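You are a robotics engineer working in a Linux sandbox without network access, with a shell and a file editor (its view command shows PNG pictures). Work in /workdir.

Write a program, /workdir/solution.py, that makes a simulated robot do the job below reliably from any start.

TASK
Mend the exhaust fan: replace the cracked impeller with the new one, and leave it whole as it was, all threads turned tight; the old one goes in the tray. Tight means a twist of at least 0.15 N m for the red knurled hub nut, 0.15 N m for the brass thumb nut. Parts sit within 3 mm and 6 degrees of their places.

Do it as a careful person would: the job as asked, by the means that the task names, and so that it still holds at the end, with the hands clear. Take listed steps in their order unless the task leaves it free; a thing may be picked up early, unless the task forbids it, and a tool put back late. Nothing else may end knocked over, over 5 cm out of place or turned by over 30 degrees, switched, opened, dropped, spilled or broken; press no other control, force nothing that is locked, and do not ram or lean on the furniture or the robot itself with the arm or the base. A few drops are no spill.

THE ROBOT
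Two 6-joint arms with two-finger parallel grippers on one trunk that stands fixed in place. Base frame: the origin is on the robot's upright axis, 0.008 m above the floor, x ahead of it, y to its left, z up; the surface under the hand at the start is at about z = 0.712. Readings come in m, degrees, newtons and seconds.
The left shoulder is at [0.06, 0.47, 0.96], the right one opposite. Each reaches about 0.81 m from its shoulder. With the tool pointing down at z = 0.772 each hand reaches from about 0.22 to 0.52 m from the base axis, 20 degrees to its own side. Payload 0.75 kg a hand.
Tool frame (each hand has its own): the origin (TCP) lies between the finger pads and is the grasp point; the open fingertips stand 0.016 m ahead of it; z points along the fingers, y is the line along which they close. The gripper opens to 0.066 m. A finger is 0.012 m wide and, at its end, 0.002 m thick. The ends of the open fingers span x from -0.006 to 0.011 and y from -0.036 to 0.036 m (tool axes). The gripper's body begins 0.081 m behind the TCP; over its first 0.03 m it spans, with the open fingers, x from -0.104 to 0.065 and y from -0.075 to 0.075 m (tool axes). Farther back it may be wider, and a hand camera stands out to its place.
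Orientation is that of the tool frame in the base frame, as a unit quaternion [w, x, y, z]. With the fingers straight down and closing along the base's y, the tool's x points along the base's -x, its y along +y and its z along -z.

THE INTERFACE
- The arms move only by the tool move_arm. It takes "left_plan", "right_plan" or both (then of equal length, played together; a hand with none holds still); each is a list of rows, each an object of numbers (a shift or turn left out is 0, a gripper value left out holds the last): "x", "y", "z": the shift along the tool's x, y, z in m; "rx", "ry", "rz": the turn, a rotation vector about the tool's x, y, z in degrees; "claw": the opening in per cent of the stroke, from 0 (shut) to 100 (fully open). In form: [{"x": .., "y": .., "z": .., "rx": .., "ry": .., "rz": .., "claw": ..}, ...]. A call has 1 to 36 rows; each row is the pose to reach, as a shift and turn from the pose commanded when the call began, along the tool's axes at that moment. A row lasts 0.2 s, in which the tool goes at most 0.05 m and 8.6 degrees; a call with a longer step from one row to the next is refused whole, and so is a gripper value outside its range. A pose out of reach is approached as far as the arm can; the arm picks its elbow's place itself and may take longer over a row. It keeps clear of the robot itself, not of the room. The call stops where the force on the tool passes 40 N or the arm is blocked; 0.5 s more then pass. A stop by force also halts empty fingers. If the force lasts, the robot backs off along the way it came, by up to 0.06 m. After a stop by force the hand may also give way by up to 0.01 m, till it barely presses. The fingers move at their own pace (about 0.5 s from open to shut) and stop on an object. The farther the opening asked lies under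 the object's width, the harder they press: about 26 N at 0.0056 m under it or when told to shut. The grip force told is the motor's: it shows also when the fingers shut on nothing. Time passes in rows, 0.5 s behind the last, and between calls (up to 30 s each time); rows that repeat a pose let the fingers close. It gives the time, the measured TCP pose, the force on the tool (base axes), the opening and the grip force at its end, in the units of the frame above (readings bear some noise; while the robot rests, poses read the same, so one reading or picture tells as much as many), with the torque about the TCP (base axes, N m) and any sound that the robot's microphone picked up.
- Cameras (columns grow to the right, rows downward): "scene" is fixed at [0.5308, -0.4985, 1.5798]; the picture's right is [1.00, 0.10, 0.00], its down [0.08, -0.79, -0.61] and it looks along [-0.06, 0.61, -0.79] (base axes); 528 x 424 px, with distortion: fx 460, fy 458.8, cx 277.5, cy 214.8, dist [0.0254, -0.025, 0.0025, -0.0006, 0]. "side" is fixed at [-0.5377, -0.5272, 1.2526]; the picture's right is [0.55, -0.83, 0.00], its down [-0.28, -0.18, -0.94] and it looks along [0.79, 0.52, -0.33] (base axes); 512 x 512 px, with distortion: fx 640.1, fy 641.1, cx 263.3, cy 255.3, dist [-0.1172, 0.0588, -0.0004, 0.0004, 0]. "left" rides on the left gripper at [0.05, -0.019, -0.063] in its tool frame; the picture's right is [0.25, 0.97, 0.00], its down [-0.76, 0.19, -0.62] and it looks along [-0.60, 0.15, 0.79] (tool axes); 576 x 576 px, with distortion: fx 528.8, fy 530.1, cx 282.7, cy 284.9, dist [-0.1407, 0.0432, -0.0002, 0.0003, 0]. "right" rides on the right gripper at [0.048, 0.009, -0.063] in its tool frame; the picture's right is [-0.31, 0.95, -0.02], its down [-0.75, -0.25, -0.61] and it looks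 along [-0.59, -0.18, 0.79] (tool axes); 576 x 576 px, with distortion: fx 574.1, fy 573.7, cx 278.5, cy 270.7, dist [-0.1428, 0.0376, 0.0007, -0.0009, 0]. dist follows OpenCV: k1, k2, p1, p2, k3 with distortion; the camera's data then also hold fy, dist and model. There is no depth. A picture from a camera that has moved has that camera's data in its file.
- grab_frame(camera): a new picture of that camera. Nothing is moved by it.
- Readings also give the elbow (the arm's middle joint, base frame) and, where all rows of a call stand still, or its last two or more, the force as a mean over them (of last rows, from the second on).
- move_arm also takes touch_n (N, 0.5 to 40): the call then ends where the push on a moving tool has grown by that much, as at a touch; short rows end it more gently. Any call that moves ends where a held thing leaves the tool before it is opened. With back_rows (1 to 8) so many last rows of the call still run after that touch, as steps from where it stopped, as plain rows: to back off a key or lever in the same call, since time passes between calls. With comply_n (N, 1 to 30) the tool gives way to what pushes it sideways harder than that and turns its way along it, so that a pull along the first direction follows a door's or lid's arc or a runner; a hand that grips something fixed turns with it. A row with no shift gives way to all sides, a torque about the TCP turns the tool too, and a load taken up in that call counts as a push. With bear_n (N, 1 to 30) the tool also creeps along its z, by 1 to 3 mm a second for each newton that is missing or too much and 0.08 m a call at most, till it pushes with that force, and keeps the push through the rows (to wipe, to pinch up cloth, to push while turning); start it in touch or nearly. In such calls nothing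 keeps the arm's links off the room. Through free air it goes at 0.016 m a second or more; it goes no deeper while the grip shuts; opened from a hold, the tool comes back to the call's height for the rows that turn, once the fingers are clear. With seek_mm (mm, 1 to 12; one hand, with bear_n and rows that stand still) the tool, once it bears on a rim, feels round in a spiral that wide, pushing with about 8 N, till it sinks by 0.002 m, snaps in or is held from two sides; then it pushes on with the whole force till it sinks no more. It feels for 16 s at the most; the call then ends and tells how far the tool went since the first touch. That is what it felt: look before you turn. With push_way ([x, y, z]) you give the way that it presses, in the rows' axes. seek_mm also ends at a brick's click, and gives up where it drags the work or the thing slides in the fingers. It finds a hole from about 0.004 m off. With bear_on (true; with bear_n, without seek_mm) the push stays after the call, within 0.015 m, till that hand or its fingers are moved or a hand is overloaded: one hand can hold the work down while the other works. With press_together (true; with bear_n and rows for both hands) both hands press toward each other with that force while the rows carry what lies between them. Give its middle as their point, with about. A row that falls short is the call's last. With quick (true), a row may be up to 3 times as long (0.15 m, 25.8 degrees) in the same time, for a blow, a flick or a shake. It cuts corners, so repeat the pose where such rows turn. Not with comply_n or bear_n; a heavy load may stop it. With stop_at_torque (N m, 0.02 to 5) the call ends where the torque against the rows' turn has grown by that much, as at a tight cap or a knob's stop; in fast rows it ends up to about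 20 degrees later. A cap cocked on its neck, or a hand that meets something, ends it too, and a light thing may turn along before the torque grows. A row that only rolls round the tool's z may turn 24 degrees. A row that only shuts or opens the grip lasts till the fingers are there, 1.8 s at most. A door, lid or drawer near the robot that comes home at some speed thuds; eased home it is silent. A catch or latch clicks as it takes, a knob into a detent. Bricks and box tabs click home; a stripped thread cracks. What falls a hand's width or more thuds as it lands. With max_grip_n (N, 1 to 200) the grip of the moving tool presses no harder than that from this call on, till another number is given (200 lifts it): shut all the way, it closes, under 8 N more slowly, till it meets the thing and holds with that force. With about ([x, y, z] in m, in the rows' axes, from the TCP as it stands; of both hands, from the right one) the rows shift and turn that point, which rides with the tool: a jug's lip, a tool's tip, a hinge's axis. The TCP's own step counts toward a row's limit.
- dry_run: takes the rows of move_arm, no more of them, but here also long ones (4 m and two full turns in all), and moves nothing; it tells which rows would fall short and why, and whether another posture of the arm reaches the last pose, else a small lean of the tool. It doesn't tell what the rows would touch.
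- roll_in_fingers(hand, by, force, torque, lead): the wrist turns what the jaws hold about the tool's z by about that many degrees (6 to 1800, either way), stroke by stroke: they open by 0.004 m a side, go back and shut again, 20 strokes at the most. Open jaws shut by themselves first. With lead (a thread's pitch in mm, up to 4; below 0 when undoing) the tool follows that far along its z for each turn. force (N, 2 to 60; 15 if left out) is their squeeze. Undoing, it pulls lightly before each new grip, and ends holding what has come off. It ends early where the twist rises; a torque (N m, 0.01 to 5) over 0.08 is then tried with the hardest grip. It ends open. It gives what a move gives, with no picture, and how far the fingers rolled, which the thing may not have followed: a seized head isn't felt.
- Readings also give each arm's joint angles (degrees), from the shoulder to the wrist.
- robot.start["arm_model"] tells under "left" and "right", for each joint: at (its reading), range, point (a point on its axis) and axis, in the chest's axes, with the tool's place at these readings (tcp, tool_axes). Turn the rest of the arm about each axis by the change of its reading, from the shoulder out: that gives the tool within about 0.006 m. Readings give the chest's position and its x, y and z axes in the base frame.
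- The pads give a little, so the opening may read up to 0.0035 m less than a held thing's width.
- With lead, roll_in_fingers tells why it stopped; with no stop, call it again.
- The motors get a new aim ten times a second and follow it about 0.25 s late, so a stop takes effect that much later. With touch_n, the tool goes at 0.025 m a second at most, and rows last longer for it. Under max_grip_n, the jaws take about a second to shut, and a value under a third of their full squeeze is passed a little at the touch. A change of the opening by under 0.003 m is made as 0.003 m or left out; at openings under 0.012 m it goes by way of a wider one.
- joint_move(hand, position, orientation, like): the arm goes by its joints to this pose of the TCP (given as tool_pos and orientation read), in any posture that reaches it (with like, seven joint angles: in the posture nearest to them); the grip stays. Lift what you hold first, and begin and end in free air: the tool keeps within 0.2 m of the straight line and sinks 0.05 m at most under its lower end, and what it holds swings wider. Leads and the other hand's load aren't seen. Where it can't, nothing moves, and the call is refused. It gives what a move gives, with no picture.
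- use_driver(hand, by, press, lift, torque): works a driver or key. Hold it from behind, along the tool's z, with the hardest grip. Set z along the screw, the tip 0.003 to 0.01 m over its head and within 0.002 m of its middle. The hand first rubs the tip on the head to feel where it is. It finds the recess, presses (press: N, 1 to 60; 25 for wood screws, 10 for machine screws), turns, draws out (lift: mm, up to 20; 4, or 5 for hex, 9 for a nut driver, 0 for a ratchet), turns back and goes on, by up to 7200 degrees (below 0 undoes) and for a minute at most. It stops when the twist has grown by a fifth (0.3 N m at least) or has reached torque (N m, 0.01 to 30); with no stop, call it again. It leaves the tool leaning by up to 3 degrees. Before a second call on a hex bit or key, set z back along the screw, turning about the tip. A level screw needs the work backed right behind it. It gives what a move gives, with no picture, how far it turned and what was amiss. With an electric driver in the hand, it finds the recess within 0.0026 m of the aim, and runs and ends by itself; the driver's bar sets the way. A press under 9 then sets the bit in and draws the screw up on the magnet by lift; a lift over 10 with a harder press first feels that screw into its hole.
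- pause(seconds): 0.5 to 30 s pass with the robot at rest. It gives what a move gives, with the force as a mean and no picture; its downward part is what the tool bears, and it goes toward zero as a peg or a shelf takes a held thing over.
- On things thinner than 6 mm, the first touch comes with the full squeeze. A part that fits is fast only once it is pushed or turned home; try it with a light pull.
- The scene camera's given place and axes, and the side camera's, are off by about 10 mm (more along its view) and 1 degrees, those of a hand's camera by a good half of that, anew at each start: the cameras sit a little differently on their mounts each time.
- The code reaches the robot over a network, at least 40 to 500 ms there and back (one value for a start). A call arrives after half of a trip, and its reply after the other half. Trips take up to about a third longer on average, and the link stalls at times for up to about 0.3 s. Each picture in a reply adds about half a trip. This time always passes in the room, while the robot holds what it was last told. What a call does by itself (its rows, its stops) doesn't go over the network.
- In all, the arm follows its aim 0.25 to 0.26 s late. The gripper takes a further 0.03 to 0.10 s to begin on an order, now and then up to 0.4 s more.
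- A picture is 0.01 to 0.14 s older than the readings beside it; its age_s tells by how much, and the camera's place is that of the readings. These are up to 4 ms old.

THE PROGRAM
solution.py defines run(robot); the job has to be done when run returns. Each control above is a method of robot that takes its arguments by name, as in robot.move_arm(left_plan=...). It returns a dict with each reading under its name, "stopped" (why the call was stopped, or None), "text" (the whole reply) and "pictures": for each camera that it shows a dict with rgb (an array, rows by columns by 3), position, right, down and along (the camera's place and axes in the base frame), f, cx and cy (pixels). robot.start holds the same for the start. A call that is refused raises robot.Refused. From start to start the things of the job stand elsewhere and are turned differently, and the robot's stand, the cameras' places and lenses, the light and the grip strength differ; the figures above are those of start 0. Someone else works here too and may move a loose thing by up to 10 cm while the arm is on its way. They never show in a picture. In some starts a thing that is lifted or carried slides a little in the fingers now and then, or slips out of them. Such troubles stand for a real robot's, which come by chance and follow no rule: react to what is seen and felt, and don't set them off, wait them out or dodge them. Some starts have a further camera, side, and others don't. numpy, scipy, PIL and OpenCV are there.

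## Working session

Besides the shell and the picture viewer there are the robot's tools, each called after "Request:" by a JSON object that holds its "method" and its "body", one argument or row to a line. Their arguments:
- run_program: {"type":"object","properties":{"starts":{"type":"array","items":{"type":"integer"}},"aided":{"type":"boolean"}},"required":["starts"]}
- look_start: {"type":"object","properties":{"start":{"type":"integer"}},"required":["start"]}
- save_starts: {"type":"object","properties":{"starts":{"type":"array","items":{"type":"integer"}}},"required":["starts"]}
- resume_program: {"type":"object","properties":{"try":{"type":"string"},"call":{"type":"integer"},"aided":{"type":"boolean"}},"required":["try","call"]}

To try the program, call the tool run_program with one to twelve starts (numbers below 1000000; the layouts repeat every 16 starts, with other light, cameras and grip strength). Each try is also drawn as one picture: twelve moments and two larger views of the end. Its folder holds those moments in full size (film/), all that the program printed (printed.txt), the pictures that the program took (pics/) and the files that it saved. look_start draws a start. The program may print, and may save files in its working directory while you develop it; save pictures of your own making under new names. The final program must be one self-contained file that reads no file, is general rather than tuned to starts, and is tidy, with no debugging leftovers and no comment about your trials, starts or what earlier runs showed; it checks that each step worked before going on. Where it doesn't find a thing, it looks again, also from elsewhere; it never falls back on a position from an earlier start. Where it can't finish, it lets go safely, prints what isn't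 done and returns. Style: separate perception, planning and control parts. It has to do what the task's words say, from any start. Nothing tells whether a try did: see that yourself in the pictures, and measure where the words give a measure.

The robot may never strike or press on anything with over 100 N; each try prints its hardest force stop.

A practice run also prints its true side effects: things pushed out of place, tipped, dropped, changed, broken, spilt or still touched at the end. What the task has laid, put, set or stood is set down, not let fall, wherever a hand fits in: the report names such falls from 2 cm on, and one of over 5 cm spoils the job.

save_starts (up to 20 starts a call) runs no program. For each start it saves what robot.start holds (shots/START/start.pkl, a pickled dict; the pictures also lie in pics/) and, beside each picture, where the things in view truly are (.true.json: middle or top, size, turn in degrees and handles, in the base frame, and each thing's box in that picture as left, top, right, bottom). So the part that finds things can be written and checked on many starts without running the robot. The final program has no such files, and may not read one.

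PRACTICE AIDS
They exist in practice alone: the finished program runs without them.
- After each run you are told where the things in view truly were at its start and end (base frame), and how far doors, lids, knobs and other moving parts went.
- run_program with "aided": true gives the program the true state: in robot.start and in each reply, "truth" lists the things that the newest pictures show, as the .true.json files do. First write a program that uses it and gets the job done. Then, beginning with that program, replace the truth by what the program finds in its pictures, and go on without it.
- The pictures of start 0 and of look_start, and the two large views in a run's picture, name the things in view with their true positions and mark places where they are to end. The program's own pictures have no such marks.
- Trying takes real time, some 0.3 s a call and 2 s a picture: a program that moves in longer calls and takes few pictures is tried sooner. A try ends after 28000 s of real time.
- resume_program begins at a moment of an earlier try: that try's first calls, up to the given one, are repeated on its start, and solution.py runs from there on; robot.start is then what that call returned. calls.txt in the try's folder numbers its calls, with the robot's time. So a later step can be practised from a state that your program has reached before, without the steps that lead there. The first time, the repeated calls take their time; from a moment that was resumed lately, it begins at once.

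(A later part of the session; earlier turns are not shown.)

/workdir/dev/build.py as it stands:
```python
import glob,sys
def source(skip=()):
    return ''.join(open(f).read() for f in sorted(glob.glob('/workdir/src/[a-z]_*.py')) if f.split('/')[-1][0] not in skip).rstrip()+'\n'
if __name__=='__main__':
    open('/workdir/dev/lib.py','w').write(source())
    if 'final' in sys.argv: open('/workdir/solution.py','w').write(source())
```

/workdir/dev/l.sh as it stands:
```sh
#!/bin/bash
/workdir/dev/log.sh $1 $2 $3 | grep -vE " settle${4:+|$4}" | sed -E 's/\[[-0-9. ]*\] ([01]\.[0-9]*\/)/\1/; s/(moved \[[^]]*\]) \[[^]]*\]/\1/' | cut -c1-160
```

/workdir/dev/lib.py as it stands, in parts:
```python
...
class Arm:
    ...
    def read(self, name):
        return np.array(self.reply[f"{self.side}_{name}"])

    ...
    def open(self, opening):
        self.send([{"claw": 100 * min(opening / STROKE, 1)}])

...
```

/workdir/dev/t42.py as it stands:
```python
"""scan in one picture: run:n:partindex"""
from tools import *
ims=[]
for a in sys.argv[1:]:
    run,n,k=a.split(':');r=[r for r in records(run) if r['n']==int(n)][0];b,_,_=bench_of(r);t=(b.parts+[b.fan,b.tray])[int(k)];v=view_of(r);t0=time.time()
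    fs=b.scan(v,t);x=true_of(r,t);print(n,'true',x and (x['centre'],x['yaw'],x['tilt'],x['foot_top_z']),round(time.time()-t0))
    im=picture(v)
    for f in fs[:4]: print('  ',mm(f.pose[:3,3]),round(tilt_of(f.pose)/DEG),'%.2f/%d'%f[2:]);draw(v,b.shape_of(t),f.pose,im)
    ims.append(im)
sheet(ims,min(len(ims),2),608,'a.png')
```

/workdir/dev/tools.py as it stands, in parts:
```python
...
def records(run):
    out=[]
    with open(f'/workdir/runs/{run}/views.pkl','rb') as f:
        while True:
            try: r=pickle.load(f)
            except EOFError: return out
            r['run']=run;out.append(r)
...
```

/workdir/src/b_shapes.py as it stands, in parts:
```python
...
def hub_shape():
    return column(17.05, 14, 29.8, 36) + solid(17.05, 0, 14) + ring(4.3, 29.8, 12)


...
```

```bash
cd /workdir; sed -n 120,377p src/d_planning.py
```

```text
    """A pose of the hand from which its camera sees the target and what is round it."""
    heading = chain.bearing(target) + swing
    position = target + height * (UP - 0.6 * around(heading))
    position[:2] = np.clip(position[:2], (TRUNK_FRONT, -0.45), (np.inf, 0.45))
    position = chain.elbow_tucked_in(chain.within_reach(pointing_down(position)))[:3, 3]
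    x, y, _ = target - position + 0.02 * around(heading)
    return pointing_down(position, np.arctan2(y, x))


def grasp(part, pose, heading, lean=0.0):
    """The hand's pose to hold a part, the fingers leaning toward the heading.

    A nut is held on the axis that the hand rolls about, other parts in the middle of the pads.
    """
    pads = np.array([(0.4 if part.pitch else 2) * MM, 0, FINGER_TIP - 5 * MM])
    middle = carry(pose, (part.tips + 5 * MM) * UP) + 4 * MM * abs(np.sin(lean)) * UP
    return pointing_down(middle, heading) @ pose_of(rotation=turn((0, -lean, 0))) @ pose_of(-pads)


def alike(hand, other):
    return distance(hand, other) < 20 * MM and np.linalg.norm(gap(hand, other)[3:]) < 14 * DEG


def slant_of(hold):
    """How far the fingers have to lean for a part that is held this way to stand upright."""
    return np.arctan2(-hold[0, 2], -hold[2, 2])


def gets_to(chain, part, place, slant):
    """Whether the arm is long enough to stand a part that it holds at a slant at a place."""
    lean = min(max(slant, -0.8 * slant), LEAN_LIMIT)
    return chain.spare_reach(grasp(part, place, chain.bearing(place[:3, 3]), lean)) > 10 * MM


def least_lean(chain, part, poses, heading):
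    """The smallest lean of the fingers with which the arm gets to a part in all these poses."""
    for lean in np.arange(0, 25, 3) * DEG:
        if all(chain.spare_reach(grasp(part, pose, heading, lean)) > 8 * MM for pose in poses):
            break
    return lean


def headings(chain, pose, first, step):
    """The headings, in steps from the first, to which the wrist rolls at a pose, with costs."""
    bearing = chain.bearing(pose[:3, 3])
    rolls = wrap(first - bearing + step * np.arange(round(2 * np.pi / step)))
    return [(bearing + roll, 0.05 * abs(roll)) for roll in rolls if abs(roll) < 155 * DEG]


def grips(chain, room, part, first, limit, place):
    """Yields cost, heading and lean of the ways to take a part with a slant within the limit.

    With a place, only those with which the arm can set the part down there. An oblong part is
    best taken from the first heading, so that it goes back the same way round.
    """
    x, y, _ = part.pose[:3, 2]
    steps = (np.arctan2(y, x), np.pi) if on_edge(part.pose) else (first, part.period or 30 * DEG)
    for (heading, cost), lean in product(headings(chain, part.pose, *steps),
                                         ladder(LEAN_LIMIT, 3 * DEG)):
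        hand = grasp(part, part.pose, heading, lean)
        slant = slant_of(inverse(hand) @ part.pose)
        if abs(slant) < limit and (place is None or gets_to(chain, part, place, slant)):
            swapped = part.period == np.pi and np.cos(heading - first) < 0
            yield cost + 0.2 * swapped + abs(slant) + room.cost(chain, hand, part), heading, lean


def landings(chain, room, part, hold, place):
    """Yields the cost and the part's pose for the ways to set a held part down at a place."""
    slant = slant_of(hold)
    for lean in np.r_[np.clip(slant, -LEAN_LIMIT, LEAN_LIMIT), ladder(LEAN_LIMIT, 6 * DEG)]:
        hand = place[:3, :3] @ (turn((0, lean - slant, 0)) @ hold[:3, :3]).T
        oblong = part.period == np.pi
        steps = (yaw_of(hand), np.pi) if oblong else (chain.bearing(place[:3, 3]), 30 * DEG)
        for heading, cost in headings(chain, place, *steps):
            rotation = turn(UP * (heading - yaw_of(hand))) @ hand @ hold[:3, :3]
            pose = part.shape.laid(place[:3, 3], rotation)
            yield cost + 2 * abs(lean - slant) + room.cost(chain, pose @ inverse(hold), part), pose


def cheapest(options):
    """The feasible ones of options that begin with their cost, cheapest first."""
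    return sorted((option for option in options if np.isfinite(option[0])),
                  key=lambda option: option[0])[:60]


def workplace(chain, bench):
    """The fan's pose nearest to its present one where the hand can roll upright on each nut."""
    inward = -around(chain.bearing(bench.far_nut.pose[:3, 3]))
    lacking = -chain.spare_reach(grasp(bench.far_nut, bench.far_nut.pose, 0))
    cramped = TRUNK_FRONT + 25 * MM - bench.near_nut.pose[0, 3]
    if lacking > -6 * MM:
        return shifted(bench.fan.pose, inward * (lacking + 16 * MM))
    return shifted(bench.fan.pose, (cramped + 10 * MM if cramped > 0 else 0, 0, 0))


class Floor:
    """A map of the table top: where it is known to be, and where there is room on it."""

    CELL = 4.5 * MM

    def __init__(self, views, height):
        x, y = np.meshgrid(np.arange(0.12, 0.8, self.CELL / 3),
                           np.arange(-0.45, 0.85, self.CELL / 3), indexing="ij")
        points = np.stack([x, y, np.full_like(x, height)], -1)
        self.points = points[::3, ::3]
        bare = np.uint8(bare_table(views, points)[::3, ::3])
        for operation in (cv2.MORPH_OPEN, cv2.MORPH_CLOSE):
            bare = cv2.morphologyEx(bare, operation, self.disc(18 * MM))
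        self.table = bare

    def disc(self, radius):
        return disc(radius / self.CELL)

    def cells(self, points):
        return np.int32(np.round((points - self.points[0, 0])[:, 1::-1] / self.CELL))

    def footprint(self, shape, pose, margin):
        mask = np.zeros_like(self.table)
        for hull in shape.hulls:
            cv2.fillConvexPoly(mask, cv2.convexHull(self.cells(carry(pose, hull))), 1)
        return cv2.dilate(mask, self.disc(margin))

    def add_under(self, thing):
        self.table |= self.footprint(thing.shape, thing.pose, 35 * MM)

    def distances(self, position):
        return np.linalg.norm((self.points - position)[..., :2], axis=-1)

    @cached_property
    def low(self):
        """Where nothing tall and unknown stands; the robot's own side of the table is open."""
        table = cv2.morphologyEx(self.table, cv2.MORPH_CLOSE, self.disc(35 * MM))
        in_front = (table.cumsum(0) == 0) & table.any(0)
        return table | in_front & (self.points[..., 0] < 0.36)

    @cached_property
    def to_wall(self):
        """How far each place is from the wall that may stand just past the table's left end."""
        before = cv2.dilate(self.low, self.disc(36 * MM))[:, ::-1].cumsum(1)[:, ::-1] > 0
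        before |= self.points[..., 1] < TRUNK_END
        return self.CELL * cv2.distanceTransform(np.uint8(before), cv2.DIST_L2, 5)

    def roomy(self):
        """Where the hand keeps clear of all that may be tall."""
        return cv2.erode(self.low, self.disc(0.1)) > 0

    def bears(self, pose):
        """Whether a thing in that pose would lie on or near the open table."""
        return self.distances(pose[:3, 3])[self.table > 0].min() < 40 * MM

    def samples(self, near):
        """Places spread over the table, the nearest to a position first."""
        wide = cv2.dilate(self.table, self.disc(30 * MM))[14::28, 14::28] > 0
        return sorted(self.points[14::28, 14::28][wide], key=lambda at: np.linalg.norm(at - near))

    def relief(self, taken, margin, clutter=CLUTTER):
        """The heights to keep above, with a margin round each (shape, pose) taken."""
        heights = np.float32(self.points[..., 2] + clutter * (1 - self.low))
        hulls = [carry(pose, hull) for shape, pose in taken for hull in shape.hulls]
        for hull in sorted(hulls, key=lambda hull: hull[:, 2].max()):
            cv2.fillConvexPoly(heights, cv2.convexHull(self.cells(hull)), hull[:, 2].max())
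        return cv2.dilate(heights, self.disc(margin))

    def values(self, chart, points):
        columns, rows = np.clip(self.cells(points), 0, np.array(chart.shape[::-1]) - 1).T
        return chart[rows, columns]

    def headroom(self, relief, points):
        return (points[:, 2] - self.values(relief, points)).min()

    def spot(self, shape, yaws, taken, costs, margin):
        """Cost and pose of the best place for a shape, clear of each (shape, pose) taken."""
        free = cv2.erode(self.table, self.disc(22 * MM))
        for other, pose in taken:
            free &= 1 - self.footprint(other, pose, 0)
        half, options = round(0.15 / self.CELL), []
        for yaw in yaws:
            own = self.footprint(shape, upright(self.points[half, half], yaw), margin)
            fitting = np.where(cv2.erode(free, own[:2 * half + 1, :2 * half + 1]), costs, np.inf)
            cell = np.unravel_index(fitting.argmin(), fitting.shape)
            options.append((fitting[cell], upright(self.points[cell], yaw)))
        return min(options, key=lambda option: option[0])


class Room:
    """Judges how well a hand keeps clear of the known things, and of where others may stand."""

    def __init__(self, floor, obstacles):
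        self.floor = floor
        self.known = floor.relief(obstacles, floor.CELL, clutter=0)
        self.unknown = floor.relief([], floor.CELL)

    def overlaps(self, hand, opening):
        """How deep the hand dips into either, on its way in along the fingers."""
        backs = np.outer((0, RUN_UP / 2, RUN_UP), UP)
        body, fingers = (carry(hand, np.concatenate([points - back for back in backs]))
                         for points in (hand_points(), np.concatenate(finger_hulls(opening))))
        return -np.array([self.floor.headroom(self.known, np.r_[body, fingers]),
                          self.floor.headroom(self.unknown, body)])

    def cost(self, chain, hand, part):
        if chain.spare_reach(hand) < 4 * MM or chain.wrist_bend(hand) < 11 * DEG:
            return np.inf
        way_in = carry(hand, np.r_[hand_points(), hand_points() - RUN_UP * UP])
        to_wall = self.floor.values(self.floor.to_wall, way_in).min()
        known, unknown = self.overlaps(hand, part.width + FINGER_PLAY).clip(0)
        if known > 10 * MM or unknown > 78 * MM or to_wall < 17 * MM:
            return np.inf
        return (known / 0.008) ** 2 + (unknown / 0.1) ** 3 + max(3 - to_wall / 0.018, 0) ** 2


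def spot_for(floor, part, taken, costs, margin):
    """Cost and pose of the best place for a part; an impeller may be turned any way there."""
    if part.period == np.pi:
        return floor.spot(part.shape, np.arange(-90, 31, 30) * DEG, taken, costs, margin)
    return floor.spot(solid(part.shape.radius, 0, 0), [0], taken, costs, margin)


def plan_parking(floor, chain, bench, fan_pose):
    """A place for each part that is on the fan, as far apart as the room allows; else None."""
    from_shoulder = floor.distances(chain.shoulder)
    from_fan = floor.distances(fan_pose[:3, 3])
    handy = (floor.roomy() & (floor.points[..., 0] > TRUNK_FRONT + 0.04)
             & (from_shoulder < WRIST_REACH - 0.025) & (from_fan > 0.13))
    stretch = np.where(handy, 0.5 * abs(from_shoulder - 0.4), np.inf)
    order = (bench.guard, bench.old, bench.near_nut, bench.far_nut, bench.hub_nut, bench.collar)
    for margin in np.array([34, 28, 22, 16, 10]) * MM:
        taken = [(thing.shape, thing.pose) for thing in bench.standing()]
        taken += [(bench.fan.shape, fan_pose), (solid(0.11, 0, 0), bench.new.pose)]
        places = {}
        for part in (part for part in order if part.on_pin):
            large = bool(part.period)
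            costs = stretch + abs(from_fan - (0.32 if large else 0))
            cost, places[part] = spot_for(floor, part, taken, costs, margin / (2 if large else 1))
            if np.isinf(cost):
                break
            taken.append((part.shape.repeated(6 if part is bench.old else 1), places[part]))
        else:
            return places
    return None


def open_place(floor, bench, part, chains):
    """An open place for a part within easy reach of these arms; the empty tray may serve."""
    reach = np.max([floor.distances(chain.shoulder) for chain in chains], 0)
    costs = ((reach - 0.35) / 0.25) ** 4 + 1.5 * (0.27 - floor.to_wall).clip(0)
    options = []
    if len(chains) > 1 and not bench.in_tray(bench.old.pose) and part is not bench.guard:
        cell = floor.distances(bench.tray.pose[:3, 3]).argmin()
        options.append((costs.flat[cell] + 0.1, bench.tray.pose))
    costs = np.where(floor.points[..., 0] > TRUNK_FRONT, costs + 0.1 * ~floor.roomy(), np.inf)
    for margin in np.array([9, 25, 45, 70, 100]) * MM:
        if part.shape.radius + margin < 0.14:
            cost, place = spot_for(floor, part, bench.obstacles(part), costs, margin)
            options.append((cost - 2 * margin, place))
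    return next((place for _, place in cheapest(options)), None)
```

```bash
cd /workdir; cat dev/ed.py | head -30; cat dev/log.sh; ls runs | tail -14; dev/l.sh 052_start143 460 500 | head -50
```

```text
def sub(f,a,b):
    import glob
    f=glob.glob('/workdir/src/'+f+'_*.py')[0] if len(f)==1 else f
    s=open(f).read();assert s.count(a)==1,(f,s.count(a),a);open(f,'w').write(s.replace(a,b))
def put(f,name,text):
    """replaces a whole def or class (with its indentation taken from the text)"""
    import glob,re
    f=glob.glob('/workdir/src/'+f+'_*.py')[0];L=open(f).read().split('\n')
    hits=[i for i,l in enumerate(L) if re.match(r'\s*(def|class) '+name+r'\b',l)]
    text=text.strip('\n')
    if len(hits)>1: hits=[i for i in hits if L[i].split('(')[0]==text.split('(')[0]]
    assert len(hits)==1,(name,hits);i=hits[0];ind=len(L[i])-len(L[i].lstrip());j=i+1
    while j<len(L) and (not L[j].strip() or len(L[j])-len(L[j].lstrip())>ind): j+=1
    k=j
    while not L[j-1].strip(): j-=1
    open(f,'w').write('\n'.join(L[:i]+(text.split('\n')+L[j:] if text else L[k:])))
#!/bin/bash
# log.sh run from to
awk -v a=$2 -v b=$3 '{n=($1=="===")?$3:$1; if(n ~ /^[0-9]+$/) c=n} c>=a && c<=b' /workdir/runs/$1/${4:-out.txt} | sed -E 's/ +/ /g; s/\[ /[/g; s/ \]/]/g; s/, /,/g; s/ thumb nut//; s/ impeller//' | cut -c1-${5:-170}
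050_start242
051_start234
052_start143
052_start144
052_start145
052_start146
052_start147
052_start148
052_start149
052_start150
052_start151
052_start152
052_start153
052_start154
461 see new [0.1 0.1 -0.2] 0.72/96 T[377,-48,728] y178 t0
461 take l new -51 9
466 thread_on l new
469 DROPPED new 20 new.impeller [395,94,703,850] y178 t69; green.fan [420,171,724,803] y-91 t0
Setback: dropped.
469 withdraw l
469 let_go l
474 find l new
476 see fan [-0.7 -0.1 0.3] 0.86/205 T[420,171,724] y-91 t0
480 scan new [398 111 777] t68 0.95/122 T[395,94,703] y178 t69
490 scan new [421 -93 749] t32 0.70/97 T[395,94,703] y178 t69
Traceback (most recent call last):
 File "solution.py",line 24,in find2
 try: find(j,t)
 ~~~~^^^^^
 File "/workdir/dev/hook.py",line 10,in g
 c=before(*a,**k) if before else None;r=f(*a,**k)
 ~^^^^^^^^
 File "/workdir/dev/lib.py",line 1710,in find
 raise Lost(thing)
lib.Lost: the new is not where it was

During handling of the above exception,another exception occurred:

Traceback (most recent call last):
 File "/workdir/dev/hook.py",line 81,in go
 if not job.attempt(step): print('FAILED',name);break
 ~~~~~~~~~~~^^^^^^
 File "/workdir/dev/lib.py",line 2197,in attempt
 self.find(self.missing[-1])
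 ~~~~~~~~~^^^^^^^^^^^^^^^^^^
 File "solution.py",line 26,in find2
 if t.period: raise RuntimeError('NOT FOUND '+t.name)
 ^^^^^^^^^^^^^^^^^^^^^^^^^^^^^^^^^^^^^^^
RuntimeError: NOT FOUND new
```

```bash
cd /workdir; dev/l.sh 052_start146 418 470 | head -14; cd dev; python - <<'E'
from tools import *
for run in ('052_start143','052_start146'):
    print(run,[r['n'] for r in records(run) if r['n']>(468 if '143' in run else 419)][:12])
E
```

```text
420 DROPPED new 18 new.impeller [463,137,717,839] y114 t72; green.fan [463,215,726,803] y-106 t0
Setback: dropped.
420 withdraw l
420 let_go l
425 find l new
427 see fan [-0.4 0.8 0.] 0.86/211 T[463,215,726] y-106 t0
431 scan new [525 467 748] t28 0.79/55 T[463,137,717] y114 t72
Traceback (most recent call last):
 File "solution.py",line 24,in find2
 try: find(j,t)
 ~~~~^^^^^
 File "/workdir/dev/hook.py",line 10,in g
 c=before(*a,**k) if before else None;r=f(*a,**k)
 ~^^^^^^^^
052_start143 [476, 478, 480, 482, 484, 486, 488, 490, 492, 494]
052_start146 [427, 429, 431, 433, 435, 437, 439, 441, 443]
```

```bash
cd /workdir; python - <<'E'
import sys; sys.path.insert(0,'dev')
from ed import *
s=open('src/c_perception.py').read()
print('tilts=(0, 25, 44), core=hub_shape())' in s)
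E
cd dev; timeout 560 python t42.py 052_start143:478:6 052_start143:482:6 052_start146:429:6 052_start146:431:6
```

```text
True
478 true ([0.395, 0.094, 0.777], 178.0, 69, [0.703, 0.85]) 5
482 true ([0.395, 0.094, 0.777], 178.0, 69, [0.703, 0.85]) 6
429 true ([0.463, 0.137, 0.778], 114.0, 72, [0.717, 0.839]) 6
431 true ([0.463, 0.137, 0.778], 114.0, 72, [0.717, 0.839]) 6
   [525.  467.4 747.5] 28 0.79/55
```

View /workdir/v/a.png

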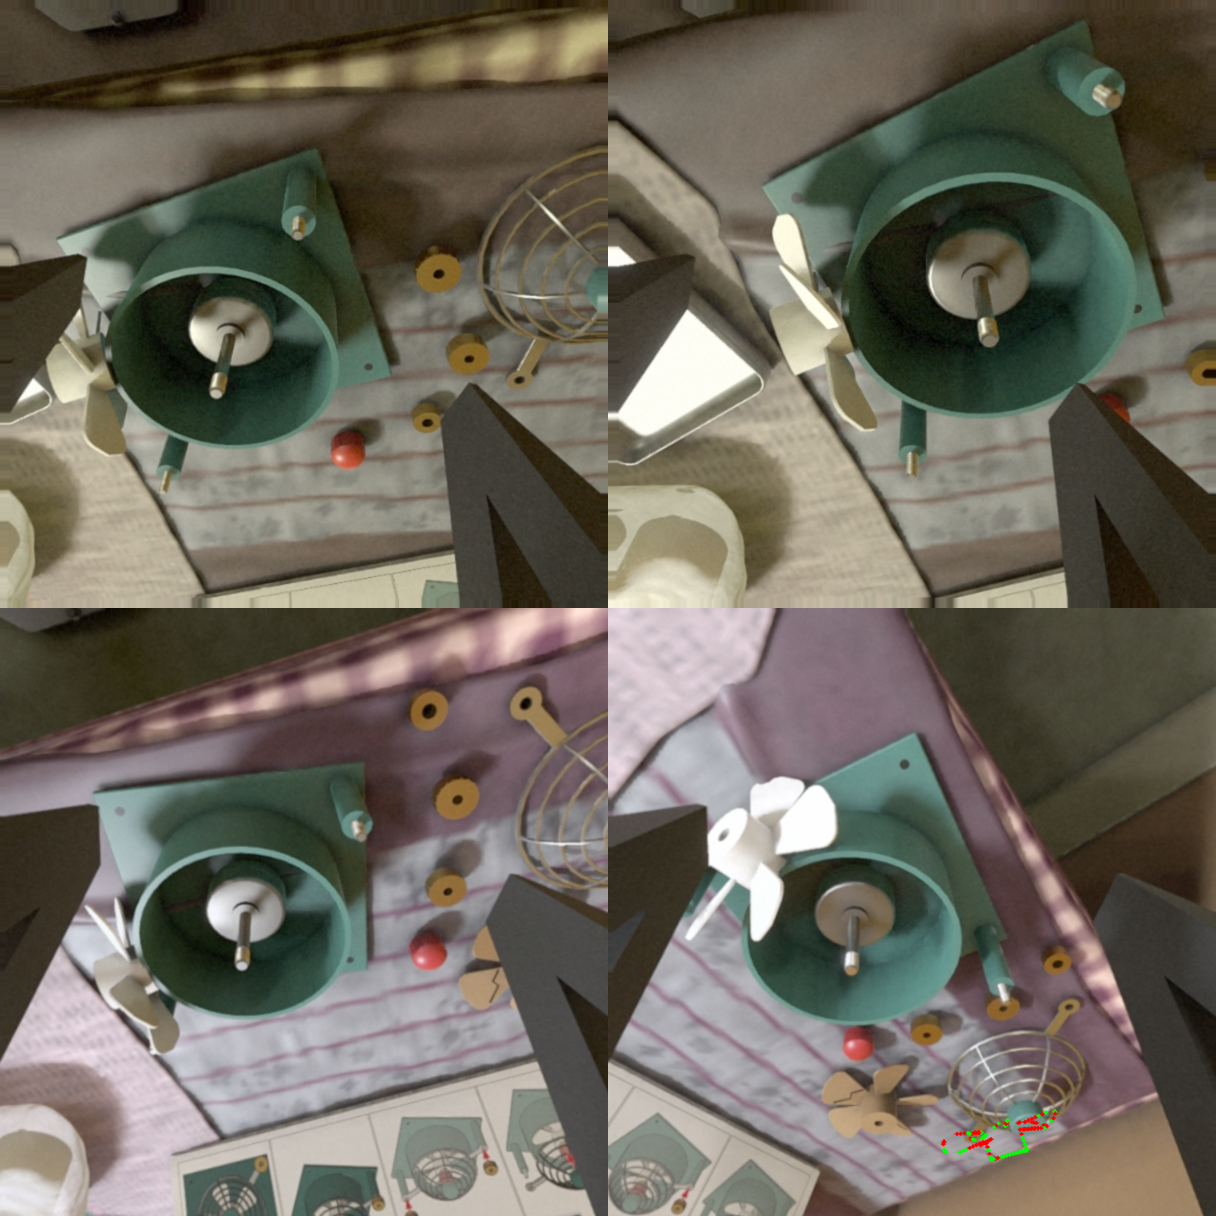

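```bash
cd /workdir; grep -n "tilts=(0, 25" src/c_perception.py; sed -i 's/tilts=(0, 25, 44), core=hub_shape())/tilts=(0, 25, 44, 70), core=hub_shape())/' src/c_perception.py; python dev/build.py; cd dev; timeout 560 python t42.py 052_start143:478:6 052_start143:482:6 052_start146:429:6 052_start146:431:6
```

```text
428:                          tilts=(0, 25, 44), core=dome_shape())
436:                 tilts=(0, 25, 44), core=hub_shape())
478 true ([0.395, 0.094, 0.777], 178.0, 69, [0.703, 0.85]) 6
   [384.9  46.5 779.2] 63 0.73/49
482 true ([0.395, 0.094, 0.777], 178.0, 69, [0.703, 0.85]) 7
429 true ([0.463, 0.137, 0.778], 114.0, 72, [0.717, 0.839]) 7
431 true ([0.463, 0.137, 0.778], 114.0, 72, [0.717, 0.839]) 7
   [351.5 369.5 777.4] 82 0.87/60
   [352.6 388.8 776. ] 82 0.89/49
   [525.  467.4 747.5] 28 0.79/55
   [697.9 184.4 776.8] 83 0.76/51
```

```bash
cd /workdir; sed -i 's/tilts=(0, 25, 44, 70), core=hub_shape())/tilts=(0, 25, 44), core=hub_shape())/' src/c_perception.py; python dev/build.py; python dev/build.py final; cp solution.py /tmp/final_053.py; rm -rf /tmp/src_053; cp -r src /tmp/src_053
wc -l solution.py; awk 'length>100' solution.py | wc -l; python -m pyflakes solution.py 2>&1 | head; grep -nE "open\(['\"]|np\.(save|load)|imwrite|imread|pickle|truth|TODO|debug|trial|start [0-9]" solution.py; grep -n "print(" solution.py; diff solution.py /tmp/final_050.py | grep -c '^[<>]'; sed -n 1,45p solution.py
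python - <<'E'
import ast,re
s=open('/workdir/solution.py').read();t=ast.parse(s)
names=[n.name for n in ast.walk(t) if isinstance(n,(ast.FunctionDef,ast.ClassDef))]
for n in t.body:
    if isinstance(n,ast.Assign):
        names+=[x.id for tg in n.targets for x in ast.walk(tg) if isinstance(x,ast.Name)]
    if isinstance(n,(ast.Import,ast.ImportFrom)): names+=[a.asname or a.name for a in n.names]
print('unused:',[n for n in set(names) if len(re.findall(r'\b'+n+r'\b',s))<2])
E
```

```text
2246 solution.py
0
python3.13: No module named pyflakes
1135:    def footprint(self, shape, pose, margin):
1142:        self.table |= self.footprint(thing.shape, thing.pose, 35 * MM)
1193:            free &= 1 - self.footprint(other, pose, 0)
1196:            own = self.footprint(shape, upright(self.points[half, half], yaw), margin)
2008:                print(f"The {nut.name} is tightened with {twist:.2f} N m.")
2202:                print(f"Setback: {trouble}.")
2242:            print("Not done:", "; ".join([name] + later))
2245:        print("The fan is mended.")
38
"""Replace the cracked impeller of an exhaust fan.

The fan is taken apart from the top (thumb nuts, guard, hub nut, collar, impeller), the loose
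parts are parked on the free cloth beside it, and it is built up again round the new impeller.
The arm's readings are only roughly right, so each grasp and each fit is steered by a hand camera.

Parts of this file: geometry, shapes of the things, perception, planning, control, the job.
Lengths are in metres, angles in radians unless named otherwise; a pose is a 4 x 4 matrix.
"""
from collections import namedtuple
from contextlib import contextmanager, suppress
from copy import copy
from functools import cached_property, partial
from itertools import combinations, product, takewhile

import cv2
import numpy as np
from scipy.optimize import least_squares
from scipy.spatial.transform import Rotation

# ======================================================================================
# Geometry
# ======================================================================================

MM = 0.001
DEG = np.pi / 180
UP = np.array([0.0, 0.0, 1.0])
FINGERS_DOWN = np.diag([-1.0, 1.0, -1.0])


def turn(vector):
    return cv2.Rodrigues(np.asarray(vector, float))[0]


def turn_vector(matrix):
    return Rotation.from_matrix(matrix[:3, :3]).as_rotvec()


def unit(vectors):
    return vectors / np.maximum(np.linalg.norm(vectors, axis=-1, keepdims=True), 1e-12)


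def wrap(angle, period=2 * np.pi):
    return (angle + period / 2) % period - period / 2

unused: ['__add__']
```

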